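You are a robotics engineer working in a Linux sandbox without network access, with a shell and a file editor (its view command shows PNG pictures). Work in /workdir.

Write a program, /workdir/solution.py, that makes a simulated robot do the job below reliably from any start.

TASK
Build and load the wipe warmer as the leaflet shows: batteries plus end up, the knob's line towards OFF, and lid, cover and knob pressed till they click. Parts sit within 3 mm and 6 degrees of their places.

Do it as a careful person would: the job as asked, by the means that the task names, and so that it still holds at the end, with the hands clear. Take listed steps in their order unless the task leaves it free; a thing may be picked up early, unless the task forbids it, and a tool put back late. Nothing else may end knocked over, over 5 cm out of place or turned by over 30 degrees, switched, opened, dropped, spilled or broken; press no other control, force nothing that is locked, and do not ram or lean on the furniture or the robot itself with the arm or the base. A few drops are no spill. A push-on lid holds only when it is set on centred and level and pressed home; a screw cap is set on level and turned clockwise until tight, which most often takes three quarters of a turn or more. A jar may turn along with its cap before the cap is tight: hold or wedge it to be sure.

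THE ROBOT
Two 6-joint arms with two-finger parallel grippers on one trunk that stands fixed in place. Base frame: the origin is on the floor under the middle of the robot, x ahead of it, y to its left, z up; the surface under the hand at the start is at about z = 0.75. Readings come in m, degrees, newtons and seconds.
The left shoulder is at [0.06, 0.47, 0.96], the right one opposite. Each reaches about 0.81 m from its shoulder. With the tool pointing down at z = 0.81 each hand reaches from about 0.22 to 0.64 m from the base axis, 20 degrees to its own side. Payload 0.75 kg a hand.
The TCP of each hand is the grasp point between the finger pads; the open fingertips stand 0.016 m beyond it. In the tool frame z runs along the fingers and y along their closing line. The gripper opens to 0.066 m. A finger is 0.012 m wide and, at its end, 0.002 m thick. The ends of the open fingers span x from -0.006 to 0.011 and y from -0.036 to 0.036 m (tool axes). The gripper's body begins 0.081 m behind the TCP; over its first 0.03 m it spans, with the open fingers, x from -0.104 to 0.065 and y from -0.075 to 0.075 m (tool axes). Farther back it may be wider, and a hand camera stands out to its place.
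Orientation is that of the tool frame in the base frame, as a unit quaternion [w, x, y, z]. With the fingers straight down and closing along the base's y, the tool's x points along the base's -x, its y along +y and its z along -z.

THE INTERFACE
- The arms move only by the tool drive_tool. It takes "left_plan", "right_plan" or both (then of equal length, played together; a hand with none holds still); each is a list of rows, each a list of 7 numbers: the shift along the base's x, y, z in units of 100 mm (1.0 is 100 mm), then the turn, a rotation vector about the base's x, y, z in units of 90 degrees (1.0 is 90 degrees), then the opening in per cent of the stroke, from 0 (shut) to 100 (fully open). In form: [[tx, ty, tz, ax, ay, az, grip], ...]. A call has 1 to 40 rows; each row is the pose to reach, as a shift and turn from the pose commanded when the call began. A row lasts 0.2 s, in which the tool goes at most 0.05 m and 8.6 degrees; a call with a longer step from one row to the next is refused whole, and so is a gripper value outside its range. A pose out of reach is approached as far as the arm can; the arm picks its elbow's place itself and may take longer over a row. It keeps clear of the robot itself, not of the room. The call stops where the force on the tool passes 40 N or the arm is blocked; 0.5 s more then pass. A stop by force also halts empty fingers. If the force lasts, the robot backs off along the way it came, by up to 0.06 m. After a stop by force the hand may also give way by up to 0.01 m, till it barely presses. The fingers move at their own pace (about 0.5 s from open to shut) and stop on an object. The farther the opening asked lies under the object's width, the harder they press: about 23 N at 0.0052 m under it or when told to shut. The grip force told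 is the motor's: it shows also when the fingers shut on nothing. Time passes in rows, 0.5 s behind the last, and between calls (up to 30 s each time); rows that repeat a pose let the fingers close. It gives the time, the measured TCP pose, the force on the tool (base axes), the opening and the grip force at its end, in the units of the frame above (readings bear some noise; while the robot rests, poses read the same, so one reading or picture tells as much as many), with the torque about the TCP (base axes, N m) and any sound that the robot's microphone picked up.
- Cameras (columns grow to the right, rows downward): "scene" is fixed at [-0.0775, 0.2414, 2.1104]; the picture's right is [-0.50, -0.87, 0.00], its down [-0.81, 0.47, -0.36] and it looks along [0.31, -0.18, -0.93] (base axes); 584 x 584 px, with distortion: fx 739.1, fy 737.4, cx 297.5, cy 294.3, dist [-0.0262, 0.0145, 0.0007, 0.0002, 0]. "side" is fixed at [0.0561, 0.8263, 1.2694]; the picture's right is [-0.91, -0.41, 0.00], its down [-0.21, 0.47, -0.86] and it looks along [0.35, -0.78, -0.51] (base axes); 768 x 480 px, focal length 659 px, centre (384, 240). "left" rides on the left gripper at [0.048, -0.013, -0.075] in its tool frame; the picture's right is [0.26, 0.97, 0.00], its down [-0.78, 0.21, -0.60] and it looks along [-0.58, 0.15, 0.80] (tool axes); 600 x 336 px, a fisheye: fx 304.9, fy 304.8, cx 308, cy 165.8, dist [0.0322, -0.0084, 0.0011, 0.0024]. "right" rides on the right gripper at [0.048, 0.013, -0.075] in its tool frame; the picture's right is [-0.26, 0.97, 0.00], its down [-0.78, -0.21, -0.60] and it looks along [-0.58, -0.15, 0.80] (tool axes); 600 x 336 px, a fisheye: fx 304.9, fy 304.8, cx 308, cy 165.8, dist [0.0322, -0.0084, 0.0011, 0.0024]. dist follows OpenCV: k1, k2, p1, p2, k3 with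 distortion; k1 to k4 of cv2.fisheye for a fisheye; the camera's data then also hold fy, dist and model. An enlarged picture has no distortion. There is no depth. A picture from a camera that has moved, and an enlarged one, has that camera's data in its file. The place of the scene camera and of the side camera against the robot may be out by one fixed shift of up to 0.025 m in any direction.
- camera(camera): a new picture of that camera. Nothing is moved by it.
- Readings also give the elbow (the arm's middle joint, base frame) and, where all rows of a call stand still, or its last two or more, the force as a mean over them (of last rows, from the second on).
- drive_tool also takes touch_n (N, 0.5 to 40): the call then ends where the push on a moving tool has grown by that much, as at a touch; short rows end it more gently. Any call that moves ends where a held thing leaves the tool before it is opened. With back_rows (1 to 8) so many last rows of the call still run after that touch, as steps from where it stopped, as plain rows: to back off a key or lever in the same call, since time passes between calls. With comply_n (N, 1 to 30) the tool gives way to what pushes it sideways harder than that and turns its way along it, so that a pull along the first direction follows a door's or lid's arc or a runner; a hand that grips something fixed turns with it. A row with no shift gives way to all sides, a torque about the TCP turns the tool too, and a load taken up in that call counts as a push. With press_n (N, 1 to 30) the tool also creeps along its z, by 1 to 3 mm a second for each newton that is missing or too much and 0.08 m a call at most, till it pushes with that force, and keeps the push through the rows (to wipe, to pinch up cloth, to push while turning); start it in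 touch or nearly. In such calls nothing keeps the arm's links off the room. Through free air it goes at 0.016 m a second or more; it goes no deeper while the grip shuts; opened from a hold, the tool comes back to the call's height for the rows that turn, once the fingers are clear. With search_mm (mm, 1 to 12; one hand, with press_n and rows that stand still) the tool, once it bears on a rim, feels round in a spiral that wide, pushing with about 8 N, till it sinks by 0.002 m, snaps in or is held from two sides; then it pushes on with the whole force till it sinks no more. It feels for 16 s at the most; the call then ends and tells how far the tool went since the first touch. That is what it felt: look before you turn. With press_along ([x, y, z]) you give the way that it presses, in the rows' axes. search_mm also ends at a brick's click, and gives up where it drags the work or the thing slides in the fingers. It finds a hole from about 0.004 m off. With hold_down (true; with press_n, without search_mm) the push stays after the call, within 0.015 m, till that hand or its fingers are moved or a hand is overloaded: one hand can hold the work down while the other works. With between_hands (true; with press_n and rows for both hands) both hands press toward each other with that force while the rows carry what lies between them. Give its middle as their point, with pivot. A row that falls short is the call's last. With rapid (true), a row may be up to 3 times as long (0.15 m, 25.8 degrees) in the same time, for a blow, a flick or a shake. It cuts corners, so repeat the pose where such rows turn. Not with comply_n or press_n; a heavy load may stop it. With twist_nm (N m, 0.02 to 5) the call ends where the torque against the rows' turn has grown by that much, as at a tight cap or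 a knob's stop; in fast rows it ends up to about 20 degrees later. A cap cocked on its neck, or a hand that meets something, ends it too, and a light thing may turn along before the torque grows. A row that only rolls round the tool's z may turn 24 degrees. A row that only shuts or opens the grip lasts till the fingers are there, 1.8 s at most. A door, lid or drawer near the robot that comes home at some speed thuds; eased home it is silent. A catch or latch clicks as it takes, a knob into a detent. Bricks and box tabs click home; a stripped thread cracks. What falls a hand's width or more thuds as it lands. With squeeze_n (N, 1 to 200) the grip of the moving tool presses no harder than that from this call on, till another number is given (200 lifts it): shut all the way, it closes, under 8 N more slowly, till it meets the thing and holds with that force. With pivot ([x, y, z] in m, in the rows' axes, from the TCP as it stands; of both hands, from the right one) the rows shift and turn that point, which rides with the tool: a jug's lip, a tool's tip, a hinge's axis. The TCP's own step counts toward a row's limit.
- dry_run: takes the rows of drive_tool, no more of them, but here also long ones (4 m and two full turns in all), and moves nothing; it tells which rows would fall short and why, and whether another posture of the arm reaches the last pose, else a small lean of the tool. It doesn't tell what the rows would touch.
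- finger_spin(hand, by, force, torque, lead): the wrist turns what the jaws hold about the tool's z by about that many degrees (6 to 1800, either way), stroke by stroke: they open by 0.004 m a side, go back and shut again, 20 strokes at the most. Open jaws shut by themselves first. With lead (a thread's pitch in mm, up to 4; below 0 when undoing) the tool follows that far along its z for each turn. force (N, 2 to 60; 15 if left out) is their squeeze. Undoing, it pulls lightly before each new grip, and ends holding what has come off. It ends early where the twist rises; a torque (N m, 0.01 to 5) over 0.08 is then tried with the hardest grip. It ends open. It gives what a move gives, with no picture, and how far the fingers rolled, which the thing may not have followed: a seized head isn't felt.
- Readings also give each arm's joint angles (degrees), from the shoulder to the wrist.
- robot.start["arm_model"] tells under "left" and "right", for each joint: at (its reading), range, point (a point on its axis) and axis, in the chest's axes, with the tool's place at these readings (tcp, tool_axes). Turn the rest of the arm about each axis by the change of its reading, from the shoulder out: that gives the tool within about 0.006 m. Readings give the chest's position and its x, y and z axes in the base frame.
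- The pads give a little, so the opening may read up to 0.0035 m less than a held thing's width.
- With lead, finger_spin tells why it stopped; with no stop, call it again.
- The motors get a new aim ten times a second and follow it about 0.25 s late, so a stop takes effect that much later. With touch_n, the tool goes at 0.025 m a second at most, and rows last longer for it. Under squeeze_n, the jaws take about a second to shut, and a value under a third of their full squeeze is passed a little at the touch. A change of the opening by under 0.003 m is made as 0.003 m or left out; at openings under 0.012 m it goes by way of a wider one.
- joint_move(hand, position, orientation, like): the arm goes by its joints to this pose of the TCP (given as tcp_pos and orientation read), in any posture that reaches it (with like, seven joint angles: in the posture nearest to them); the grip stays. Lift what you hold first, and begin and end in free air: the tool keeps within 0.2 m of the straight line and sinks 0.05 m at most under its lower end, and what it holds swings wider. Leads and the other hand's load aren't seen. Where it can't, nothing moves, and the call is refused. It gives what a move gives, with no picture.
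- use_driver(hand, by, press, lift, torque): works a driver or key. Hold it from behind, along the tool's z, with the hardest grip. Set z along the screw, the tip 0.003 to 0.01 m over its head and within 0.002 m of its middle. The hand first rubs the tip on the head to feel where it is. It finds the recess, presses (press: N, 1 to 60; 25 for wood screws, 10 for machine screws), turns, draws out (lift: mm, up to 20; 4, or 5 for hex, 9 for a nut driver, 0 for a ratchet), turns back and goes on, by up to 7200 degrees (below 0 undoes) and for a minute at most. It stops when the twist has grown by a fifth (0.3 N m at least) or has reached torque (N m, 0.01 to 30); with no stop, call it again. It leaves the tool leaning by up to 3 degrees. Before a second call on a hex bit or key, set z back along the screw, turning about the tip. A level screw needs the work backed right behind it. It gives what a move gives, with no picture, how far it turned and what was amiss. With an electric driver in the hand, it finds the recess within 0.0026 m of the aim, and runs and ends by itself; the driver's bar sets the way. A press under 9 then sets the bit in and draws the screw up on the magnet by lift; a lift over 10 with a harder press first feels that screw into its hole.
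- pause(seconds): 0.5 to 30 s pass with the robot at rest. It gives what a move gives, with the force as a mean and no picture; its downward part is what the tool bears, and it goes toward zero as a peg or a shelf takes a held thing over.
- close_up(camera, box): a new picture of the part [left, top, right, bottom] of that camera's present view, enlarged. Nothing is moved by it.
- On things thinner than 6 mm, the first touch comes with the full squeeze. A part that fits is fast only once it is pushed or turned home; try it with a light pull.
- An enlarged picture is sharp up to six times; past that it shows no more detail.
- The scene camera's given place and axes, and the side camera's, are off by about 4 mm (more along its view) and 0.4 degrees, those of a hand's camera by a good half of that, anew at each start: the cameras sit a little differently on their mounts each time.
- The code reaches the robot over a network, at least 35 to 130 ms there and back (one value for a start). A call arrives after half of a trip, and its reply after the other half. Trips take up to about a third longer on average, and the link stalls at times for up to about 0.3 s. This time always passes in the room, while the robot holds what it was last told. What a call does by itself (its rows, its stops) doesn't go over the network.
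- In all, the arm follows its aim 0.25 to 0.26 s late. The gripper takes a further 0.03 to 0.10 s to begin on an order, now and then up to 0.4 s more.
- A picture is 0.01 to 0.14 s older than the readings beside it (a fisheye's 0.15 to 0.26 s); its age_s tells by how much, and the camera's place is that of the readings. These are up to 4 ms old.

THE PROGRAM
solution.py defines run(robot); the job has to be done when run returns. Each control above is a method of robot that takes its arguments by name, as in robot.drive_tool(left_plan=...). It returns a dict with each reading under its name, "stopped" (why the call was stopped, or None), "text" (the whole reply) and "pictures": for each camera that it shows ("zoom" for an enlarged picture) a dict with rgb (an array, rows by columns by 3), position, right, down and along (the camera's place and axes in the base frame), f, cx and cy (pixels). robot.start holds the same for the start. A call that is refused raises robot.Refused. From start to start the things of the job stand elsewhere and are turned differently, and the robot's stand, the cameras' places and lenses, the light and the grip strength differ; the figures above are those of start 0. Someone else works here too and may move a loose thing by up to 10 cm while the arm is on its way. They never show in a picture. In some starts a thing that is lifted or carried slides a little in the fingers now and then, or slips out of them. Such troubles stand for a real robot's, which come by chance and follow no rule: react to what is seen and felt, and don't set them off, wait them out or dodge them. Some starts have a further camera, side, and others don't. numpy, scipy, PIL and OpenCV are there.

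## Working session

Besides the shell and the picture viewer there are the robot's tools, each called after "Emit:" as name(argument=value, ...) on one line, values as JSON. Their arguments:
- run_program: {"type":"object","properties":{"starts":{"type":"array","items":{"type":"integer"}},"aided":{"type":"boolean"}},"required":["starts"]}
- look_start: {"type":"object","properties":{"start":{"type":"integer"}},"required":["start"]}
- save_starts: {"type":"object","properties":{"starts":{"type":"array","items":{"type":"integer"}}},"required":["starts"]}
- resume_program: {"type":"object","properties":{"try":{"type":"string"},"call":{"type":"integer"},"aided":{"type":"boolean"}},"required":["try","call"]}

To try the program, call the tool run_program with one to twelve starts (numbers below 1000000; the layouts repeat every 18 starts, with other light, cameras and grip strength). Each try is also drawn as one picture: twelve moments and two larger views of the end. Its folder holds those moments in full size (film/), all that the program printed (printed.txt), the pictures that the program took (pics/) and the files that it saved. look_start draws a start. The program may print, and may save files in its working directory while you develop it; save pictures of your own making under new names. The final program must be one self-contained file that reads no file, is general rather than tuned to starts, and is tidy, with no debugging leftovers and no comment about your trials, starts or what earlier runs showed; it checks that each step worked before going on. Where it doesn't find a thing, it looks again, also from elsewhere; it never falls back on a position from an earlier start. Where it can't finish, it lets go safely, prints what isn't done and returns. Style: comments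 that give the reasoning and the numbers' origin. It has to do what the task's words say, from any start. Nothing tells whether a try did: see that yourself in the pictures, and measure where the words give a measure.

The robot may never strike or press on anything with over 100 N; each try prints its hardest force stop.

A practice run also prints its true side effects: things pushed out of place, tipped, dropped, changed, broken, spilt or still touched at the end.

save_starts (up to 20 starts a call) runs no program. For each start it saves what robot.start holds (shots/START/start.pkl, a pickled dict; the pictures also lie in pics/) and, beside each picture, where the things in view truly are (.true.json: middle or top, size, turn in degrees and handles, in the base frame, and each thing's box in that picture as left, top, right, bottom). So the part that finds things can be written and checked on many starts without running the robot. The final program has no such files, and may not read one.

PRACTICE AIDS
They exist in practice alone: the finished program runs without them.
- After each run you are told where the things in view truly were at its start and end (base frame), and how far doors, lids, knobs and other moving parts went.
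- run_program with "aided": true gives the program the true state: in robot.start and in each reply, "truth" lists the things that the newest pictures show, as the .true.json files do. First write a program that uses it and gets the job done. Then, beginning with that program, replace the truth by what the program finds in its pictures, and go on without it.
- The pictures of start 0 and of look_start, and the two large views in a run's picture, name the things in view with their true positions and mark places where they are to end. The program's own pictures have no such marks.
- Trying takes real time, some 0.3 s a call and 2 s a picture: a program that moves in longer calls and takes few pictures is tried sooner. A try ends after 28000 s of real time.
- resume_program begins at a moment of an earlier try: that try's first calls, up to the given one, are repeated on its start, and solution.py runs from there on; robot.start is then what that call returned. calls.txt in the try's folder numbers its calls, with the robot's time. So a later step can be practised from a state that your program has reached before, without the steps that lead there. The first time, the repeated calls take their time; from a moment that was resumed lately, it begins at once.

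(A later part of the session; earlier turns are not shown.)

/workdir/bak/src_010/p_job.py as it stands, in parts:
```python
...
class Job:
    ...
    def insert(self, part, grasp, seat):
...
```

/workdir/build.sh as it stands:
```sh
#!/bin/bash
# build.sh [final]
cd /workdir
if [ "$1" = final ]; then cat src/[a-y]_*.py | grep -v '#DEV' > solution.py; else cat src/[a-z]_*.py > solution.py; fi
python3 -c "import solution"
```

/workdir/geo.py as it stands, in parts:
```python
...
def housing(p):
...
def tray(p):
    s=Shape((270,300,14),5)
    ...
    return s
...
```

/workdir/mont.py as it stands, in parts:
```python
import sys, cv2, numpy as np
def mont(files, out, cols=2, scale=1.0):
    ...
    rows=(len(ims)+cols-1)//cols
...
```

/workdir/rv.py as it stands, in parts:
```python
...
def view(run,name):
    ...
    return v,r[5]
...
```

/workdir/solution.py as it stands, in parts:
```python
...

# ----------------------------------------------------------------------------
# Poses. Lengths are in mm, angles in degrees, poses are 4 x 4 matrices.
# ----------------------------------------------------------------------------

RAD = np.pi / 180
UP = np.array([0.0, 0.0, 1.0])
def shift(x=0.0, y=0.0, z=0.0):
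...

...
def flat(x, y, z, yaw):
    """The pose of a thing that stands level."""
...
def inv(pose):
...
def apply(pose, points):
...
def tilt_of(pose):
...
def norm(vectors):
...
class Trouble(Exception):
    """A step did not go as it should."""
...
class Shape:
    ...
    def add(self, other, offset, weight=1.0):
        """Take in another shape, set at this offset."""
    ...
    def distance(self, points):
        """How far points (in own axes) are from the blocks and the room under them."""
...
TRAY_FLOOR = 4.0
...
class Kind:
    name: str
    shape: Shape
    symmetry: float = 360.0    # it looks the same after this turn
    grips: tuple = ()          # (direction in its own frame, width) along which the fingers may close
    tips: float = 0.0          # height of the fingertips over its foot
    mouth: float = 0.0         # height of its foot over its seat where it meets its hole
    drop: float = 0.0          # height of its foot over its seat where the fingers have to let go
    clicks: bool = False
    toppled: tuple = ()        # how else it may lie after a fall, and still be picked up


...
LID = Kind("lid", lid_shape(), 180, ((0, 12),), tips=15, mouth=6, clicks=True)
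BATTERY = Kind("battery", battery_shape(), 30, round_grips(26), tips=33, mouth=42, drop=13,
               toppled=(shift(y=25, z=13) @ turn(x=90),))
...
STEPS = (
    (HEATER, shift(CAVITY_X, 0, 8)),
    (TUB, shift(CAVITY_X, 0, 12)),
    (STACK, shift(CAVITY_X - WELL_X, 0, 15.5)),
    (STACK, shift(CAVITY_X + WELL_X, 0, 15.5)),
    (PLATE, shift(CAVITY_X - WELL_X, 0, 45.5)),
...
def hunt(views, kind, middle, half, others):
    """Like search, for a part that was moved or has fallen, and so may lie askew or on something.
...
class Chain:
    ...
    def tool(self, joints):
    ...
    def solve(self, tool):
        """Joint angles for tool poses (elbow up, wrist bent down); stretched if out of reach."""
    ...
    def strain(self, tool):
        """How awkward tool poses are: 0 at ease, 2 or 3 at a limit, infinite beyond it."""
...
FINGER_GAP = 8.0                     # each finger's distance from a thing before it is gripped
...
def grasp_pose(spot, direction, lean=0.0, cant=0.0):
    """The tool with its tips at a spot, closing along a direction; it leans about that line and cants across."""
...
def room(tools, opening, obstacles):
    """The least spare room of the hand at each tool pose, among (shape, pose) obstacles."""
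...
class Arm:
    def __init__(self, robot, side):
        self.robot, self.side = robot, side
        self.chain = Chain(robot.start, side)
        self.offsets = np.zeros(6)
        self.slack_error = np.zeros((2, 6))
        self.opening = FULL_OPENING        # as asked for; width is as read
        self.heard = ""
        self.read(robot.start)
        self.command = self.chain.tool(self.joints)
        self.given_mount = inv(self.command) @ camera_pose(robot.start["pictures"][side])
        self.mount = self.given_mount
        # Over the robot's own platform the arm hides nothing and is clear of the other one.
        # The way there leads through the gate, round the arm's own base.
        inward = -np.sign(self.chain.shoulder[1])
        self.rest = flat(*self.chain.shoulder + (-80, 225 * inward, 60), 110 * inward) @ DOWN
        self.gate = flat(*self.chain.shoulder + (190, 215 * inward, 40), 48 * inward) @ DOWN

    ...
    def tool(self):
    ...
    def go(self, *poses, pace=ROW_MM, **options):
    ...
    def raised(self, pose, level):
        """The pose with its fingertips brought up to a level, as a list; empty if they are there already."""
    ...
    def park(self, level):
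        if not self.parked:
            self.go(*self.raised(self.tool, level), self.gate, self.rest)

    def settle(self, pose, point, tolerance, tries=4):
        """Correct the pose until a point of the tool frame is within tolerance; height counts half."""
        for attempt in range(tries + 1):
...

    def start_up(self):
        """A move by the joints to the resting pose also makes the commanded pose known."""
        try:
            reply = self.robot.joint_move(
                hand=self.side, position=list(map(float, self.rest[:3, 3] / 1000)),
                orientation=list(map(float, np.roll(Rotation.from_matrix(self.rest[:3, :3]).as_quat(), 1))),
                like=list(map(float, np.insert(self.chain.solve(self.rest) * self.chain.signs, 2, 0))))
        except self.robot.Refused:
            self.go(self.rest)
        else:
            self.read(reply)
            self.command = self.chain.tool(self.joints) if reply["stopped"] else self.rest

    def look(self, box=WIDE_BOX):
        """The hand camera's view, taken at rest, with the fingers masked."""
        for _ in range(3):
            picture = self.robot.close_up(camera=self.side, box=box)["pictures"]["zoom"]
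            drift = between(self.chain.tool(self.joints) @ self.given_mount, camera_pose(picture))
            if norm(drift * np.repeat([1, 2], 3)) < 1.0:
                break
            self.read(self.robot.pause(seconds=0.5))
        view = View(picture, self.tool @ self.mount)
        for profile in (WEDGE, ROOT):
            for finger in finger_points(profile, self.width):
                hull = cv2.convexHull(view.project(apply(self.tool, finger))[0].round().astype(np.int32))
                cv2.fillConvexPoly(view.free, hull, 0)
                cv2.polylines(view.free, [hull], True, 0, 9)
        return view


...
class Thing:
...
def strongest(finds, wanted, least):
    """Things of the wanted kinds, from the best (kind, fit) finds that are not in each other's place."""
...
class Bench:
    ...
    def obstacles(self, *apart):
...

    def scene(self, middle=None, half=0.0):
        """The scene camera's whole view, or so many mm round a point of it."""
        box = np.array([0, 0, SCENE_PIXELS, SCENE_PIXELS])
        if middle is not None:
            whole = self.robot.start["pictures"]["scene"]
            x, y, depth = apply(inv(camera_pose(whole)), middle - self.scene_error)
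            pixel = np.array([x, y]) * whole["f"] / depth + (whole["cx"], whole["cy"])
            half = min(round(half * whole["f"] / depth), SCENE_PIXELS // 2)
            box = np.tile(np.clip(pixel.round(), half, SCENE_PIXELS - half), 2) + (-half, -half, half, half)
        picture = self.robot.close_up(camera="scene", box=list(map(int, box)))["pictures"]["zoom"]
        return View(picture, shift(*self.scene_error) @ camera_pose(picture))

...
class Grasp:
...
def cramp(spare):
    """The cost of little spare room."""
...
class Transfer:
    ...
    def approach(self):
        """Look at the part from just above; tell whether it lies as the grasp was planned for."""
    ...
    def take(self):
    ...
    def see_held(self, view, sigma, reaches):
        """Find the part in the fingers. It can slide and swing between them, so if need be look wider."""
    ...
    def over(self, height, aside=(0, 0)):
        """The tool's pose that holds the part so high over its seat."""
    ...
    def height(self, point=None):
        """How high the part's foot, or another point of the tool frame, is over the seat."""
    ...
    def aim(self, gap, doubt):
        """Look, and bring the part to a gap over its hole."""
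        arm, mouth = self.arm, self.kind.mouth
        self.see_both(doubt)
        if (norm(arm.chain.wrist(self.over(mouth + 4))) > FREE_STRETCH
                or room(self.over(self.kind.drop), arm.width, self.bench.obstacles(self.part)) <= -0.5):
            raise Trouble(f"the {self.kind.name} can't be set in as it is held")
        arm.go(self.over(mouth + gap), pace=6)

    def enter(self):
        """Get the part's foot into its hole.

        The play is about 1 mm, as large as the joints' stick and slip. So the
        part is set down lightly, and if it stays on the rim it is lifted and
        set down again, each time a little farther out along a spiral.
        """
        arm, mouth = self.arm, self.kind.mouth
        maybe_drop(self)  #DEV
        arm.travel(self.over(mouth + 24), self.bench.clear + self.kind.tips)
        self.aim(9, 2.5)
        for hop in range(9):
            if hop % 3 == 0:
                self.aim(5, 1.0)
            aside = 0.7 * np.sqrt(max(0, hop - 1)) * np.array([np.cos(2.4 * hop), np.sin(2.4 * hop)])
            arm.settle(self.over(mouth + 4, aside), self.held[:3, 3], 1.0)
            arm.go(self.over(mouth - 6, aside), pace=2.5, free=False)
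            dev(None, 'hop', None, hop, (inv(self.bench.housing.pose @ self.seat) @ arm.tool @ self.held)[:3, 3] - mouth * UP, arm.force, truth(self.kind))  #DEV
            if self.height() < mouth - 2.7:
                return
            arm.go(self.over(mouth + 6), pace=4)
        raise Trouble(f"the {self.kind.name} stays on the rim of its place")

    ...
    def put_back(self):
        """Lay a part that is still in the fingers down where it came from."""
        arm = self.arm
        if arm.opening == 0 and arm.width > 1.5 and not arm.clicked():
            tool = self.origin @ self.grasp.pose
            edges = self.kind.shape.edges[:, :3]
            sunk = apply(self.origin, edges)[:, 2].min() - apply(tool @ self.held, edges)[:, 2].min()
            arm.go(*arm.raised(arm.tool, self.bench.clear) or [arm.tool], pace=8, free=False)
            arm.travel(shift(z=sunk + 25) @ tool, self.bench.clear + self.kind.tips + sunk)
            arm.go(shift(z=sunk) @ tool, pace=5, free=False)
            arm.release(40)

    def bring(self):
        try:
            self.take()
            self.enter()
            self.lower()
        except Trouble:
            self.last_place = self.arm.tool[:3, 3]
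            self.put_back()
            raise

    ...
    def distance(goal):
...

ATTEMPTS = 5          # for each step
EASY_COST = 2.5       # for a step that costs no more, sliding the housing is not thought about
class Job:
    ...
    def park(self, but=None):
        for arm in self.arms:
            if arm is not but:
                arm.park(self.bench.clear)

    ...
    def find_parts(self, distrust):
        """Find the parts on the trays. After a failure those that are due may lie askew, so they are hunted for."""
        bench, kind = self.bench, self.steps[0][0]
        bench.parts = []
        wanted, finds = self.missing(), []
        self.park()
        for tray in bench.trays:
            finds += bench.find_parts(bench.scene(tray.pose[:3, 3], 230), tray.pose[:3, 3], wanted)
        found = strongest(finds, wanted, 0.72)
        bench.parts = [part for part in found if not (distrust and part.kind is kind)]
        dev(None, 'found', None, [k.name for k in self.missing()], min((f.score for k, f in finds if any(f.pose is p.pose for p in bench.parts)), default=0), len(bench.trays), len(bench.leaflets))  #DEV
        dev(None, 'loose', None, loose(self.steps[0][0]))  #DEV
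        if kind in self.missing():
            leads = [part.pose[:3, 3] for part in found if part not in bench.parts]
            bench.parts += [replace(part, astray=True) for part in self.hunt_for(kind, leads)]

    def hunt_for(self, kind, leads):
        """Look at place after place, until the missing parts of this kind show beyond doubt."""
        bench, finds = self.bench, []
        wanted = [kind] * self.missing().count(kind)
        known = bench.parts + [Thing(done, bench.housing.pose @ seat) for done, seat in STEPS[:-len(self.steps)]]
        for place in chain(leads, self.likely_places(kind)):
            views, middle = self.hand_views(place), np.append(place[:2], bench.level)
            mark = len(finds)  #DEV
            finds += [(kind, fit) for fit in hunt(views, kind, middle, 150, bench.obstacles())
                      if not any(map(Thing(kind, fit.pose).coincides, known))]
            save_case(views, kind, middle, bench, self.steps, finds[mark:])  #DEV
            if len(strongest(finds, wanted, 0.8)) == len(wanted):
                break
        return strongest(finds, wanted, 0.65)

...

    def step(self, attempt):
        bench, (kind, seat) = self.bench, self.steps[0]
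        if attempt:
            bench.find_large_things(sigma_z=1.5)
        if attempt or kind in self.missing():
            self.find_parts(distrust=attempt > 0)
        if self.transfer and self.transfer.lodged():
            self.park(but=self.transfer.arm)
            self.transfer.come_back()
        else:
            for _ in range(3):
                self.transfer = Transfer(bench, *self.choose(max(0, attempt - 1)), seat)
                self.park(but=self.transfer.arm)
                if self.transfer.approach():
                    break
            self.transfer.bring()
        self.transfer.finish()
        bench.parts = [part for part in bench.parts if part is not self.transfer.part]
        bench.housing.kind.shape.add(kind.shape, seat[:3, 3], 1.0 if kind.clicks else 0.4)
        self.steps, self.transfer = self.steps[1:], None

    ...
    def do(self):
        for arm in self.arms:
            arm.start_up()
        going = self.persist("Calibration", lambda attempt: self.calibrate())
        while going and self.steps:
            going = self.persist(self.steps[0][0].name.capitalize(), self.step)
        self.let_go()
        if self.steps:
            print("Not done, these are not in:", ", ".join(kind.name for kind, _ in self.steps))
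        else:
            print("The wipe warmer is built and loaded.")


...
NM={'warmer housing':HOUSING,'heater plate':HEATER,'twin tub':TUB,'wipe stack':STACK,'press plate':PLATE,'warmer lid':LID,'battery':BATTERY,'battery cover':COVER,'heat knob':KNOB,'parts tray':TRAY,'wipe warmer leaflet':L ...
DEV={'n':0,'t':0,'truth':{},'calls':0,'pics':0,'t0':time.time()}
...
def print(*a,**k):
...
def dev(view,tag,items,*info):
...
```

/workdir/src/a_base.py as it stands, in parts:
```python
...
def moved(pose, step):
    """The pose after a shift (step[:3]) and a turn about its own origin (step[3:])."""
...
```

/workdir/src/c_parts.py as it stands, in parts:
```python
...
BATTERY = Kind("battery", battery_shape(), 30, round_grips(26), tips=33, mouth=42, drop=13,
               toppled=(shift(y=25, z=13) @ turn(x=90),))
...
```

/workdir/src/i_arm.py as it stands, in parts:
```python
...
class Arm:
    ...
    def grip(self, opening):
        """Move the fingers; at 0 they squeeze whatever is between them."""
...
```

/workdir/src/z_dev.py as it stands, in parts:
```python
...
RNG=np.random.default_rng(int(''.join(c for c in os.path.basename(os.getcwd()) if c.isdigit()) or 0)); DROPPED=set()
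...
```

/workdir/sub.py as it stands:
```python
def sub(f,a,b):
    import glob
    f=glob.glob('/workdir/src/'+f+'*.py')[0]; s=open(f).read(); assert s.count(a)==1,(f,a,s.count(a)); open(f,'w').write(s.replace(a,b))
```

Emit:
resume_program(try="018_start116", call=322)

```text
start 116: the program ran to its end; ended at 698 s after 2 calls; force stops 0; side effects: none; picture: runs/019_start116/film.png
truly, at the start (base frame, m): warmer housing middle [0.41, 0.105, 0.788], turned 88.0 degrees; heater plate middle [0.31, 0.468, 0.767], turned -79.0 degrees; twin tub middle [0.447, 0.495, 0.776], turned -79.0 degrees; wipe stack middle [0.335, 0.338, 0.769], turned -79.0 degrees; press plate middle [0.433, -0.281, 0.761], turned -80.0 degrees; wipe stack middle [0.472, 0.365, 0.769], turned -79.0 degrees; press plate middle [0.571, -0.255, 0.761], turned -80.0 degrees; battery middle [0.365, -0.102, 0.779], turned -80.0 degrees; battery middle [0.428, -0.09, 0.779], turned -80.0 degrees; warmer lid middle [0.548, -0.121, 0.77], turned -80.0 degrees; battery cover middle [0.405, -0.158, 0.764], turned -80.0 degrees; heat knob middle [0.417, -0.22, 0.763], turned -80.0 degrees; parts tray middle [0.486, -0.181, 0.757], turned -80.0 degrees
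truly, at the end (base frame, m): warmer housing middle [0.398, 0.019, 0.788], turned -171.0 degrees; heater plate middle [0.437, 0.024, 0.771], turned 9.0 degrees; twin tub middle [0.436, 0.024, 0.784], turned 9.0 degrees; wipe stack middle [0.402, 0.018, 0.781], turned 8.0 degrees; press plate middle [0.402, 0.019, 0.803], turned 9.0 degrees; wipe stack middle [0.471, 0.029, 0.781], turned 8.0 degrees; press plate middle [0.471, 0.029, 0.803], turned 9.0 degrees; battery middle [0.365, -0.101, 0.779], turned -84.0 degrees; battery middle [0.429, -0.09, 0.779], turned -80.0 degrees; warmer lid middle [0.436, 0.024, 0.824], turned 9.0 degrees; battery cover middle [0.405, -0.158, 0.764], turned -80.0 degrees; heat knob middle [0.417, -0.219, 0.763], turned -80.0 degrees; parts tray middle [0.486, -0.181, 0.757], turned -80.0 degrees; wet wipe middle [0.768, -0.091, 0.759], its own corners [[0.776, -0.07, 0.756], [0.806, -0.041, 0.753], [0.729, -0.146, 0.772], [0.74, -0.157, 0.75]], 27% lying open; wipe warmer leaflet middle [0.69, 0.185, 0.883], turned -79.0 degrees
truly, parts that move: yellow bottle lid turns from 0 (shut) to 150 (open) degrees: -0 at the start, -0 to -0 on the way, -0 at the end
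['t: 698.0', 'right_tcp_pos: [0.4313, -0.0767, 0.8112]', 'right_orientation: [0.032, -0.369, 0.929, 0.002]', 'right_wrist_force: [-5.2, -6.2, 0.5]', 'right_wrist_torque: [0.08, -0.01, -0.04]', 'right_grip_width: 0.0418', 'right_finger_force: 0.0', 'right_joint angles: [47.1, 44.9, 0.0, 68.7, -1.4, 63.0, 4.3]', 'right_elbow: [0.2328, -0.284, 1.1309]', "right joints allow a turn about the tool's z of: [170.0, -180.0]"]
```

```bash
cd /workdir && ./build.sh; python3 mont.py tmp/m.png 2 0.8 runs/019_start116/a.png runs/019_start116/b.png
```

```text
(no output)
```

View /workdir/tmp/m.png

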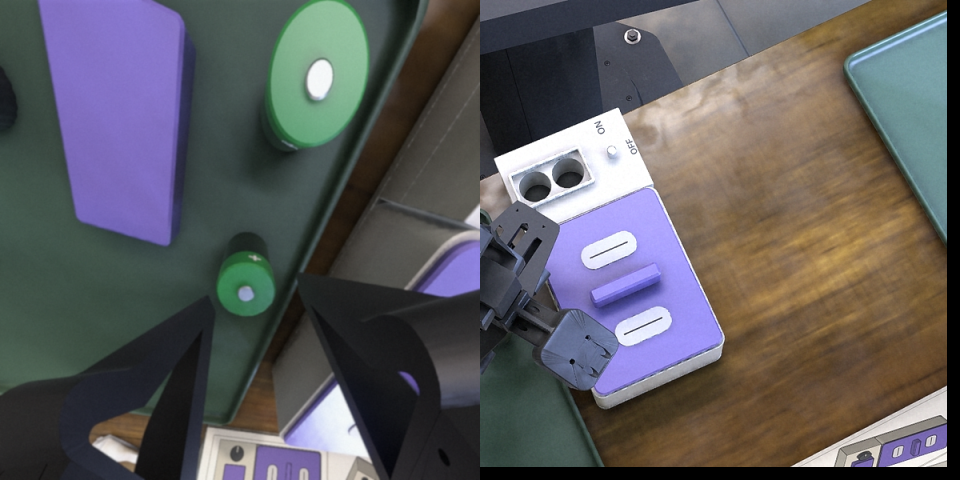

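```bash
cd /workdir && python3 - <<'E'
from sub import sub
# 1. re-sync
sub('i_','''        self.command = self.chain.tool(self.joints)
        self.given_mount''','''        self.command, self.adrift = self.chain.tool(self.joints), True     # adrift: the command is a guess
        self.given_mount''')
sub('i_','''                self.command = self.chain.tool(self.joints)
            if reply''','''                self.command, self.adrift = self.chain.tool(self.joints), True
            if reply''')
sub('i_','''            self.go(*self.raised(self.tool, level), self.gate, self.rest)
''','''            self.go(*self.raised(self.tool, level), self.gate, self.rest)
            if self.adrift:
                self.go_to_rest()
''')
sub('i_','def start_up(self):','def go_to_rest(self):')
sub('i_','''            self.command = self.chain.tool(self.joints) if reply["stopped"] else self.rest''','''            self.adrift = bool(reply["stopped"])
            self.command = self.chain.tool(self.joints) if self.adrift else self.rest''')
sub('p_','arm.start_up()','arm.go_to_rest()')
sub('p_','            if arm is not but:','            if arm is not but or arm.adrift:')
# 2. neck
sub('c_','''    drop: float = 0.0 ''','''    neck: float = 0.0          # how far under that the hole is narrowest
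    drop: float = 0.0 ''')
sub('c_','mouth=42, drop=13','mouth=42, neck=6, drop=13')
sub('m_','''        arm, mouth = self.arm, self.kind.mouth
        maybe''','''        arm, mouth, neck = self.arm, self.kind.mouth, self.kind.mouth - self.kind.neck
        maybe''')
sub('m_','self.over(mouth - 6, aside)','self.over(neck - 6, aside)')
sub('m_','self.height() < mouth - 2.7','self.height() < neck - 2.7')
sub('m_','- mouth * UP, arm.force','- neck * UP, arm.force')
# 3. floors
sub('j_','''    def scene(self, middle''','''    def on_ground(self, part):
        """The part's pose, raised if it seems sunk into the table or a tray."""
        in_tray = any(map(part.overlaps, self.trays))
        lowest = apply(part.pose, np.vstack([part.kind.shape.edges[:, :3], np.zeros(3)]))[:, 2].min()
        return shift(z=max(0.0, self.level + TRAY_FLOOR * in_tray - lowest)) @ part.pose

    def scene(self, middle''')
sub('p_','bench.parts += [replace(part, astray=True) for part in self.hunt_for(kind, leads)]','bench.parts += [Thing(kind, bench.on_ground(part), True) for part in self.hunt_for(kind, leads)]')
sub('p_','hunt(views, kind, middle, 150, bench.obstacles())','hunt(views, kind, middle, 150, bench.obstacles(bench.table, *bench.trays))')
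sub('p_','ATTEMPTS = 5 ','ATTEMPTS = 7 ')
# 4. righting
sub('k_','''

# ----------------------------------------------------------------------------
# Where leaning is not enough''','''

def plan_righting(bench, arms, part):
    """A grasp of a toppled part, and a free place on a tray to stand it on.

    The hand leans one way to take it and the other way to set it down. If it
    can't get at the part so, the place is one to lay it on from which it can.
    """
    kind, others = part.kind, bench.obstacles(part)
    width = kind.grips[0][1]
    poses = np.array([grasp_pose(kind.tips * UP, flip, lean) for flip in (0, 180) for lean in range(-110, 111, 10)])
    spots = np.array([apply(tray.pose, (x, y, TRAY_FLOOR)) for tray in bench.trays
                      for x in range(-80, 81, 40) for y in range(-90, 91, 45)]).reshape(-1, 3)
    for shape, pose in bench.obstacles(part, bench.table, *bench.trays):
        spots = spots[shape.distance(apply(inv(pose), spots)) > 55]
    standing = [flat(*spot, yaw) for spot in spots for yaw in range(0, 360, 30)]
    lying = [place @ kind.toppled[0] for place in standing]
    if not standing:
        raise Trouble(f"there is no room to stand the {kind.name} up")

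    def costs(places):
        """By place, arm and grasp."""
        return np.array([[arm.chain.strain(shift(z=10) @ tools) for arm in arms]
                         + 3 * cramp(room(tools, width + 2 * FINGER_GAP, others)) + 5 * (1 + tools[:, 2, 2])
                         for tools in np.array(places)[:, None] @ poses])

    taking, up, down = costs([part.pose]), costs(standing), costs(lying)
    afterwards = (down + up.min(0)).min((1, 2))
    ways = norm(np.array(standing + lying)[:, :3, 3] - part.pose[:3, 3]) / 300
    total = taking + np.concatenate([up, down + afterwards[:, None, None]]) + ways[:, None, None]
    place, side, grasp = np.unravel_index(total.argmin(), total.shape)
    if np.isinf(total.min()):
        raise Trouble(f"neither arm can stand the {kind.name} up")
    return Grasp(arms[side], poses[grasp], width, total.min()), (standing + lying)[place]


# ----------------------------------------------------------------------------
# Where leaning is not enough''')
sub('m_','''    def bring(self):
''','''    def shift_to(self, place):
        """Set the part down somewhere else."""
        self.take()
        self.see_held(self.arm.look(), (1.5, 0.8, 1.5, 1.2, 2, 2), (12, 5, 3))
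        self.origin, self.grasp = place, replace(self.grasp, pose=inv(self.held))
        self.put_back()
        self.part.pose = place

    def bring(self):
''')
sub('m_','arm.go(shift(z=sunk) @ tool, pace=5, free=False)','arm.go(shift(z=sunk - 1.5) @ tool, pace=5, free=False)')
sub('p_','''    def step(self, attempt):''','''    def stand_up(self, part, seat):
        for _ in range(4):
            if tilt_of(part.pose) > 45:
                grasp, place = plan_righting(self.bench, self.arms, part)
                dev(None, '== right', None, grasp.arm.side, grasp.cost, 180 - tilt_of(grasp.pose), place[:3, 3], tilt_of(place))  #DEV
                self.transfer = Transfer(self.bench, part, grasp, seat)
                self.park(but=grasp.arm)
                if self.transfer.approach():
                    self.transfer.shift_to(place)

    def step(self, attempt):''')
sub('p_','''        else:
            for _ in range(3):
                self.transfer =''','''        else:
            for part in bench.parts:
                if part.kind is kind and kind.toppled:
                    self.stand_up(part, seat)
            for _ in range(3):
                self.transfer =''')
E
./build.sh; cat > tmp/case.py <<'E'
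import sys,pickle,numpy as np,time,types
sys.path.insert(0,'.')
import solution as S,rv
K={k.name:k for k in S.NM.values()}
def cases(run):
    f=open(f'runs/{run}/cases.pkl','rb'); out={}
    while True:
        try: c=pickle.load(f)
        except EOFError: return out
        if c['names']: out[c['names'][0]]=c
def load(run,name):
    c=cases(run)[name]
    import glob
    robot=types.SimpleNamespace(start=pickle.load(open(sorted(glob.glob('shots/*/start.pkl'))[0],'rb')))
    J=S.Job(robot); b=J.bench; b.housing.pose=c['housing']; b.table.pose=c['table']
    for k,seat in S.STEPS[:-c['left']]: b.housing.kind.shape.add(k.shape,seat[:3,3])
    for n,p in c['things']: {'leaflet':b.leaflets,'tray':b.trays}.get(n,b.parts).append(S.Thing(K[n],p))
    return c,J,[rv.view(run,n)[0] for n in c['names']]
if __name__=='__main__':
  for run,name in zip(sys.argv[1::2],sys.argv[2::2]):
    c,J,V=load(run,name); b=J.bench; k=K[c['kind']]; t=time.time()
    fits=S.hunt(V,k,c['middle'],150,b.obstacles(b.table,*b.trays))
    print(run,name,'level %.1f'%b.level,[(round(f.score,2),round(f.support),S.apply(f.pose,k.shape.middle),round(S.tilt_of(f.pose))) for f in sorted(fits,key=lambda f:-f.score**3*f.support**.5)[:4]],'%.0fs'%(time.time()-t))
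    if k.toppled:
        p=S.strongest([(k,f) for f in fits],[k],.6)[0]; p.pose=b.on_ground(p); b.parts.append(p)
        while S.tilt_of(p.pose)>45:
            t=time.time(); g,pl=S.plan_righting(b,J.arms,p); print(g.arm.side,g.cost,180-S.tilt_of(g.pose),180-S.tilt_of(p.pose@g.pose),pl[:3,3],S.tilt_of(pl),g.arm.chain.solve(p.pose@g.pose),g.arm.chain.solve(pl@g.pose),time.time()-t); p.pose=pl
E
OMP_NUM_THREADS=1 python3 tmp/case.py 018_start113 v069 017_start95 v069 017_start107 v089 018_start116 v124 018_start116 v140 017_start105 v126 | sed 's/array//g'
```

```text
< truncated: earlier output is in /tmp/bash_jobs.1000/deaff46ae7e3/stdout >
 -437.3,  752.9]), 1), (0.94, 453, ([ 470.4, -437.3,  752.9]), 1), (0.94, 453, ([ 470.4, -437.3,  752.9]), 1)] 7s
017_start95 v069 level 747.4 [(0.82, 413, ([ 330.1, -413.2,  752.8]), 1), (0.82, 412, ([ 330.2, -413.2,  752.8]), 1), (0.82, 404, ([ 330.1, -413.2,  752.5]), 1), (0.82, 402, ([ 330.1, -413.2,  752.5]), 1)] 34s
017_start107 v089 level 745.8 [(0.83, 404, ([ 428.2, -353.1,  753. ]), 0), (0.83, 403, ([ 428.5, -353.1,  752.8]), 1), (0.82, 403, ([ 428.4, -353.1,  752.8]), 1), (0.82, 401, ([ 428.4, -353.1,  752.8]), 1)] 34s
018_start116 v124 level 749.3 [(0.69, 253, ([ 354.6, -115. ,  765.3]), 90), (0.69, 252, ([ 354.6, -115. ,  765.4]), 89), (0.69, 253, ([ 354.7, -115. ,  765.3]), 90), (0.69, 251, ([ 354.7, -115. ,  765.4]), 89)] 23s
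right 6.101839549824564 90.0 2.7429821394043756 [ 482.2 -201.7  766.3] 90.0 [ 51.5  38.6  87.9   1.5  56.  -73.7] [27.8 42.7 79.8 -0.  57.5 87.8] 8.49359917640686
right 3.7535588114761373 50.0 40.0 [ 494.7 -223.4  753.3] 0.0 [  13.5   51.7   72.2   39.9   74.  -124.1] [11.3 53.9 69.6 47.2 81.4 53. ] 8.498490333557129
018_start116 v140 level 749.3 [(0.8, 296, ([ 355.1, -114.9,  766. ]), 89), (0.8, 294, ([ 355.1, -114.9,  766. ]), 89), (0.8, 293, ([ 355.1, -114.9,  766. ]), 89), (0.79, 293, ([ 355.1, -114.9,  766. ]), 90)] 22s
right 6.677022404103565 99.99999999999999 10.646487612788292 [ 507.2 -201.7  766.3] 90.0 [46.5 35.2 95.5 13.9 46.5 92.7] [ 31.2  47.7  70.7  -5.1  70.5 -26.7] 8.836784601211548
right 3.5384846547019912 89.99999999999999 0.0 [ 507.2 -201.7  766.3] 90.0 [ 29.2  41.6  81.9   0.   56.5 -30.8] [ 29.2  41.6  81.9   0.   56.5 -30.8] 8.44423770904541
right 3.5384846547019912 89.99999999999999 0.0 [ 507.2 -201.7  766.3] 90.0 [ 29.2  41.6  81.9   0.   56.5 -30.8] [ 29.2  41.6  81.9   0.   56.5 -30.8] 8.7316575050354
right 3.5384846547019912 89.99999999999999 0.0 [ 507.2 -201.7  766.3] 90.0 [ 29.2  41.6  81.9   0.   56.5 -30.8] [ 29.2  41.6  81.9   0.   56.5 -30.8] 8.862440586090088
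right 3.5384846547019912 89.99999999999999 0.0 [ 507.2 -201.7  766.3] 90.0 [ 29.2  41.6  81.9   0.   56.5 -30.8] [ 29.2  41.6  81.9   0.   56.5 -30.8] 8.582751512527466
right 3.5384846547019912 89.99999999999999 0.0 [ 507.2 -201.7  766.3] 90.0 [ 29.2  41.6  81.9   0.   56.5 -30.8] [ 29.2  41.6  81.9   0.   56.5 -30.8] 8.372687339782715
right 3.5384846547019912 89.99999999999999 0.0 [ 507.2 -201.7  766.3] 90.0 [ 29.2  41.6  81.9   0.   56.5 -30.8] [ 29.2  41.6  81.9   0.   56.5 -30.8] 8.81233835220337
right 3.5384846547019912 89.99999999999999 0.0 [ 507.2 -201.7  766.3] 90.0 [ 29.2  41.6  81.9   0.   56.5 -30.8] [ 29.2  41.6  81.9   0.   56.5 -30.8] 8.812273979187012
right 3.5384846547019912 89.99999999999999 0.0 [ 507.2 -201.7  766.3] 90.0 [ 29.2  41.6  81.9   0.   56.5 -30.8] [ 29.2  41.6  81.9   0.   56.5 -30.8] 9.416348457336426
right 3.5384846547019912 89.99999999999999 0.0 [ 507.2 -201.7  766.3] 90.0 [ 29.2  41.6  81.9   0.   56.5 -30.8] [ 29.2  41.6  81.9   0.   56.5 -30.8] 9.34145975112915
right 3.5384846547019912 89.99999999999999 0.0 [ 507.2 -201.7  766.3] 90.0 [ 29.2  41.6  81.9   0.   56.5 -30.8] [ 29.2  41.6  81.9   0.   56.5 -30.8] 9.243024826049805
right 3.5384846547019912 89.99999999999999 0.0 [ 507.2 -201.7  766.3] 90.0 [ 29.2  41.6  81.9   0.   56.5 -30.8] [ 29.2  41.6  81.9   0.   56.5 -30.8] 9.238712549209595
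right 3.5384846547019912 89.99999999999999 0.0 [ 507.2 -201.7  766.3] 90.0 [ 29.2  41.6  81.9   0.   56.5 -30.8] [ 29.2  41.6  81.9   0.   56.5 -30.8] 9.240783214569092
right 3.5384846547019912 89.99999999999999 0.0 [ 507.2 -201.7  766.3] 90.0 [ 29.2  41.6  81.9   0.   56.5 -30.8] [ 29.2  41.6  81.9   0.   56.5 -30.8] 9.504307746887207
right 3.5384846547019912 89.99999999999999 0.0 [ 507.2 -201.7  766.3] 90.0 [ 29.2  41.6  81.9   0.   56.5 -30.8] [ 29.2  41.6  81.9   0.   56.5 -30.8] 9.687304019927979
right 3.5384846547019912 89.99999999999999 0.0 [ 507.2 -201.7  766.3] 90.0 [ 29.2  41.6  81.9   0.   56.5 -30.8] [ 29.2  41.6  81.9   0.   56.5 -30.8] 9.168477058410645
right 3.5384
Still running in the background as job /tmp/bash_jobs.1000/deaff46ae7e3 (pid 5682).
```

```bash
cd /workdir && kill -- -$(cat /tmp/bash_jobs.1000/deaff46ae7e3/pid); python3 - <<'E'
from sub import sub
sub('k_','afterwards = (down + up.min(0)).min((1, 2))','afterwards = 4 + (down + up.min(0)).min((1, 2))')
E
./build.sh; OMP_NUM_THREADS=1 timeout 200 python3 tmp/case.py 018_start116 v140 017_start105 v126 | sed 's/array//g' | head -8
```

```text
018_start116 v140 level 749.3 [(0.8, 296, ([ 355.1, -114.9,  766. ]), 89), (0.8, 294, ([ 355.1, -114.9,  766. ]), 89), (0.8, 293, ([ 355.1, -114.9,  766. ]), 89), (0.79, 293, ([ 355.1, -114.9,  766. ]), 90)] 21s
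right 10.677022404103564 99.99999999999999 10.646487612788292 [ 507.2 -201.7  766.3] 90.0 [46.5 35.2 95.5 13.9 46.5 92.7] [ 31.2  47.7  70.7  -5.1  70.5 -26.7] 8.487764596939087
right 3.6736051781224752 50.0 40.0 [ 494.7 -223.4  753.3] 0.0 [  18.5   32.9  112.8   85.3   25.3 -118.9] [11.3 53.9 69.6 47.2 81.4 53. ] 8.48337721824646
017_start105 v126 level 747.7 [(0.85, 210, ([ 414.2, -183.9,  761.6]), 89), (0.85, 210, ([ 414.2, -183.9,  761.6]), 89), (0.85, 210, ([ 414.2, -183.9,  761.6]), 89), (0.84, 210, ([ 414.2, -183.9,  761.6]), 89)] 21s
right 9.448903793720795 89.99999999999999 4.2429154183437845 [ 445.5 -240.3  764.7] 90.0 [38.7 34.  98.2  3.  44.2 68.9] [ 27.2  32.7  99.8   0.   47.5 -62.8] 8.869888305664062
right 3.721942375150579 50.0 40.0 [ 445.5 -265.3  751.7] 0.0 [   8.9   34.   110.8   60.4   46.9 -128.7] [ 11.4  27.8 129.4 110.8  37.9  28.2] 8.590334177017212
```

```bash
cd /workdir && python3 - <<'E'
from sub import sub
sub('g_','''/ 2 + spin ** 2 + spin ** 16
''','''/ 2
        cost += spin ** 2 + spin ** 16 + (joints[..., 3] / 90) ** 4
''')
E
cat >> src/z_dev.py <<'E'
TOPPLE=1
if TOPPLE:
    STEPS=STEPS[7:]
    def maybe_drop(tr):
        key=tuple(tr.seat[:3,3])
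        if key in DROPPED: return
        DROPPED.add(key); arm=tr.arm
        if tr.kind is BATTERY:
            a=RNG.random()*6.28; arm.go(moved(arm.tool,np.array([0,0,-10,32*np.cos(a),32*np.sin(a),0])))
        arm.grip(66); raise Trouble('injected drop')
E
./build.sh
```

```text
(no output)
```

Emit:
run_program(starts=[98,99,100,101], aided=true)

```text
start 98: the program ran to its end; ended at 1509 s after 465 calls; force stops 0; side effects: none; picture: runs/020_start98/film.png
truly, at the start (base frame, m): warmer housing middle [0.41, 0.105, 0.788], turned 88.0 degrees; heater plate middle [0.31, 0.468, 0.767], turned -79.0 degrees; twin tub middle [0.447, 0.495, 0.776], turned -79.0 degrees; wipe stack middle [0.335, 0.338, 0.769], turned -79.0 degrees; press plate middle [0.433, -0.281, 0.761], turned -80.0 degrees; wipe stack middle [0.472, 0.365, 0.769], turned -79.0 degrees; press plate middle [0.571, -0.255, 0.761], turned -80.0 degrees; battery middle [0.365, -0.102, 0.779], turned -80.0 degrees; battery middle [0.428, -0.09, 0.779], turned -80.0 degrees; warmer lid middle [0.548, -0.121, 0.77], turned -80.0 degrees; battery cover middle [0.405, -0.158, 0.764], turned -80.0 degrees; heat knob middle [0.417, -0.22, 0.763], turned -80.0 degrees; parts tray middle [0.486, -0.181, 0.757], turned -80.0 degrees; parts tray middle [0.388, 0.432, 0.757], turned -79.0 degrees; wipe warmer leaflet middle [0.69, 0.185, 0.883], turned -79.0 degrees
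truly, at the end (base frame, m): warmer housing middle [0.409, 0.039, 0.788], turned -173.0 degrees; heater plate middle [0.31, 0.468, 0.767], turned -79.0 degrees; twin tub middle [0.447, 0.495, 0.776], turned -79.0 degrees; wipe stack middle [0.335, 0.338, 0.769], turned -79.0 degrees; press plate middle [0.433, -0.28, 0.761], turned -80.0 degrees; wipe stack middle [0.472, 0.365, 0.769], turned -79.0 degrees; press plate middle [0.571, -0.255, 0.761], turned -80.0 degrees; battery middle [0.335, 0.025, 0.803], turned -72.0 degrees; battery middle [0.623, -0.026, 0.763], turned 11.0 degrees; warmer lid middle [0.55, -0.121, 0.77], turned -81.0 degrees; battery cover middle [0.405, -0.158, 0.764], turned -80.0 degrees; heat knob middle [0.417, -0.219, 0.763], turned -80.0 degrees
truly, parts that move: yellow bottle lid turns from 0 (shut) to 150 (open) degrees: -0 at the start, -0 to -0 on the way, -0 at the end; navy bottle lid turns from 0 (shut) to 150 (open) degrees: -0 at the start, -0 to -0 on the way, -0 at the end; navy bottle lid turns from 0 (shut) to 150 (open) degrees: -0 at the start, -0 to -0 on the way, -0 at the end; navy bottle lid turns from 0 (shut) to 150 (open) degrees: -0 at the start, -0 to -0 on the way, -0 at the end
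Battery, attempt 1: injected drop
Battery, attempt 2: the battery is not between the fingers
Battery, attempt 1: the battery is not where it was expected
Battery, attempt 2: neither arm can stand the battery up
Battery, attempt 3: neither arm can stand the battery up
Battery, attempt 4: neither arm can stand the battery up
Battery, attempt 5: neither arm can stand the battery up
Battery, attempt 6: neither arm can stand the battery up
Battery, attempt 7: neither arm can stand the battery up
Not done, these are not in: battery, battery cover, knob

start 99: the program ran to its end; ended at 727 s after 390 calls; force stops 0; side effects: none; picture: runs/020_start99/film.png
truly, at the start (base frame, m): warmer housing middle [0.385, 0.075, 0.788], turned 48.0 degrees; heater plate middle [0.271, 0.429, 0.767], turned -78.0 degrees; twin tub middle [0.408, 0.459, 0.776], turned -78.0 degrees; wipe stack middle [0.299, 0.3, 0.769], turned -78.0 degrees; press plate middle [0.427, -0.326, 0.761], turned -79.0 degrees; wipe stack middle [0.436, 0.33, 0.769], turned -78.0 degrees; press plate middle [0.564, -0.298, 0.761], turned -79.0 degrees; battery middle [0.356, -0.148, 0.779], turned -79.0 degrees; battery middle [0.42, -0.135, 0.779], turned -79.0 degrees; warmer lid middle [0.54, -0.165, 0.77], turned -79.0 degrees; battery cover middle [0.397, -0.203, 0.764], turned -79.0 degrees; heat knob middle [0.41, -0.265, 0.763], turned -79.0 degrees; parts tray middle [0.478, -0.226, 0.757], turned -79.0 degrees; parts tray middle [0.35, 0.395, 0.757], turned -78.0 degrees; wipe warmer leaflet middle [0.673, 0.154, 0.883], turned -78.0 degrees
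truly, at the end (base frame, m): warmer housing middle [0.358, 0.049, 0.788], turned -72.0 degrees; heater plate middle [0.271, 0.429, 0.767], turned -78.0 degrees; twin tub middle [0.408, 0.459, 0.776], turned -78.0 degrees; wipe stack middle [0.299, 0.3, 0.769], turned -78.0 degrees; press plate middle [0.427, -0.325, 0.761], turned -79.0 degrees; wipe stack middle [0.436, 0.33, 0.769], turned -78.0 degrees; press plate middle [0.564, -0.298, 0.761], turned -79.0 degrees; battery middle [0.414, -0.012, 0.803], turned -79.0 degrees; battery middle [0.385, -0.02, 0.803], turned -66.0 degrees; warmer lid middle [0.54, -0.164, 0.77], turned -79.0 degrees; battery cover middle [0.4, -0.016, 0.824], turned -73.0 degrees; heat knob middle [0.346, -0.033, 0.823], turned -77.0 degrees
truly, parts that move: yellow bottle lid turns from 0 (shut) to 150 (open) degrees: -0 at the start, -0 to -0 on the way, -0 at the end; navy bottle lid turns from 0 (shut) to 150 (open) degrees: -0 at the start, -0 to -0 on the way, -0 at the end
Battery, attempt 1: injected drop
Battery, attempt 1: injected drop
Battery cover, attempt 1: injected drop
Knob, attempt 1: injected drop
The wipe warmer is built and loaded.

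start 100: the program ran to its end; ended at 1258 s after 442 calls; force stops 0; side effects: none; picture: runs/020_start100/film.png
truly, at the start (base frame, m): warmer housing middle [0.459, 0.107, 0.788], turned -172.0 degrees; heater plate middle [0.362, 0.433, 0.767], turned -82.0 degrees; twin tub middle [0.501, 0.452, 0.776], turned -82.0 degrees; wipe stack middle [0.38, 0.302, 0.769], turned -82.0 degrees; press plate middle [0.458, -0.298, 0.761], turned -82.0 degrees; wipe stack middle [0.518, 0.321, 0.769], turned -82.0 degrees; press plate middle [0.596, -0.278, 0.761], turned -82.0 degrees; battery middle [0.396, -0.117, 0.779], turned -82.0 degrees; battery middle [0.46, -0.108, 0.779], turned -82.0 degrees; warmer lid middle [0.579, -0.143, 0.77], turned -82.0 degrees; battery cover middle [0.435, -0.175, 0.764], turned -82.0 degrees; heat knob middle [0.444, -0.237, 0.763], turned -82.0 degrees; parts tray middle [0.514, -0.201, 0.757], turned -82.0 degrees; parts tray middle [0.438, 0.393, 0.757], turned -82.0 degrees; wipe warmer leaflet middle [0.726, 0.129, 0.883], turned -82.0 degrees
truly, at the end (base frame, m): warmer housing middle [0.438, 0.025, 0.788], turned -163.0 degrees; heater plate middle [0.362, 0.433, 0.767], turned -82.0 degrees; twin tub middle [0.501, 0.452, 0.776], turned -82.0 degrees; wipe stack middle [0.38, 0.302, 0.769], turned -82.0 degrees; press plate middle [0.458, -0.298, 0.761], turned -82.0 degrees; wipe stack middle [0.518, 0.321, 0.769], turned -82.0 degrees; press plate middle [0.596, -0.278, 0.761], turned -82.0 degrees; battery middle [0.383, -0.079, 0.776], turned 122.0 degrees; battery middle [0.367, -0.002, 0.803], turned 26.0 degrees; warmer lid middle [0.579, -0.141, 0.77], turned -82.0 degrees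; battery cover middle [0.435, -0.174, 0.764], turned -82.0 degrees; heat knob middle [0.444, -0.237, 0.763], turned -82.0 degrees
truly, parts that move: yellow bottle lid turns from 0 (shut) to 150 (open) degrees: -0 at the start, -0 to -0 on the way, -0 at the end; navy bottle lid turns from 0 (shut) to 150 (open) degrees: -0 at the start, -0 to -0 on the way, -0 at the end
Battery, attempt 1: injected drop
Battery, attempt 2: the battery is not where it was expected
Battery, attempt 1: no battery was found
Battery, attempt 2: no battery was found
Battery, attempt 3: neither arm can stand the battery up
Battery, attempt 4: neither arm can stand the battery up
Battery, attempt 5: no battery was found
Battery, attempt 6: no battery was found
Battery, attempt 7: no battery was found
Not done, these are not in: battery, battery cover, knob

start 101: the program ran to its end; ended at 568 s after 251 calls; force stops 0; side effects: none; picture: runs/020_start101/film.png
truly, at the start (base frame, m): warmer housing middle [0.466, -0.035, 0.788], turned -122.0 degrees; heater plate middle [0.423, 0.34, 0.767], turned -99.0 degrees; twin tub middle [0.561, 0.318, 0.776], turned -99.0 degrees; wipe stack middle [0.402, 0.21, 0.769], turned -99.0 degrees; press plate middle [0.284, -0.416, 0.761], turned -102.0 degrees; wipe stack middle [0.54, 0.187, 0.769], turned -99.0 degrees; press plate middle [0.421, -0.446, 0.761], turned -102.0 degrees; battery middle [0.29, -0.225, 0.779], turned -102.0 degrees; battery middle [0.353, -0.239, 0.779], turned -102.0 degrees; warmer lid middle [0.452, -0.314, 0.77], turned -102.0 degrees; battery cover middle [0.306, -0.292, 0.764], turned -102.0 degrees; heat knob middle [0.293, -0.354, 0.763], turned -102.0 degrees; parts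 tray middle [0.371, -0.345, 0.757], turned -102.0 degrees; wipe warmer leaflet middle [0.683, -0.056, 0.883], turned -99.0 degrees; parts tray middle [0.484, 0.28, 0.757], turned -99.0 degrees; wet wipe middle [0.661, -0.343, 0.759], its own corners [[0.675, -0.326, 0.756], [0.713, -0.309, 0.753], [0.605, -0.381, 0.772], [0.612, -0.395, 0.75]], 27% lying open
truly, at the end (base frame, m): warmer housing middle [0.466, -0.035, 0.788], turned -121.0 degrees; heater plate middle [0.423, 0.34, 0.767], turned -99.0 degrees; twin tub middle [0.561, 0.318, 0.776], turned -99.0 degrees; wipe stack middle [0.402, 0.21, 0.769], turned -99.0 degrees; press plate middle [0.284, -0.416, 0.761], turned -102.0 degrees; wipe stack middle [0.54, 0.187, 0.769], turned -99.0 degrees; press plate middle [0.421, -0.446, 0.761], turned -102.0 degrees; battery middle [0.431, -0.101, 0.803], turned -85.0 degrees; battery middle [0.457, -0.117, 0.803], turned 100.0 degrees; warmer lid middle [0.453, -0.313, 0.77], turned -102.0 degrees; battery cover middle [0.444, -0.109, 0.824], turned -122.0 degrees; heat knob middle [0.396, -0.08, 0.823], turned -122.0 degrees
truly, parts that move: navy bottle lid turns from 0 (shut) to 150 (open) degrees: -0 at the start, -0 to -0 on the way, -0 at the end; navy bottle lid turns from 0 (shut) to 150 (open) degrees: -0 at the start, -0 to -0 on the way, -0 at the end; yellow bottle lid turns from 0 (shut) to 150 (open) degrees: -0 at the start, -0 to -0 on the way, -0 at the end; cream bottle lid turns from 0 (shut) to 150 (open) degrees: -0 at the start, -0 to -0 on the way, -0 at the end; navy bottle lid turns from 0 (shut) to 150 (open) degrees: -0 at the start, -0 to -0 on the way, -0 at the end
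Battery, attempt 1: injected drop
Battery, attempt 1: injected drop
Battery cover, attempt 1: the battery cover is not where it was expected
Battery cover, attempt 2: injected drop
Knob, attempt 1: injected drop
The wipe warmer is built and loaded.
```

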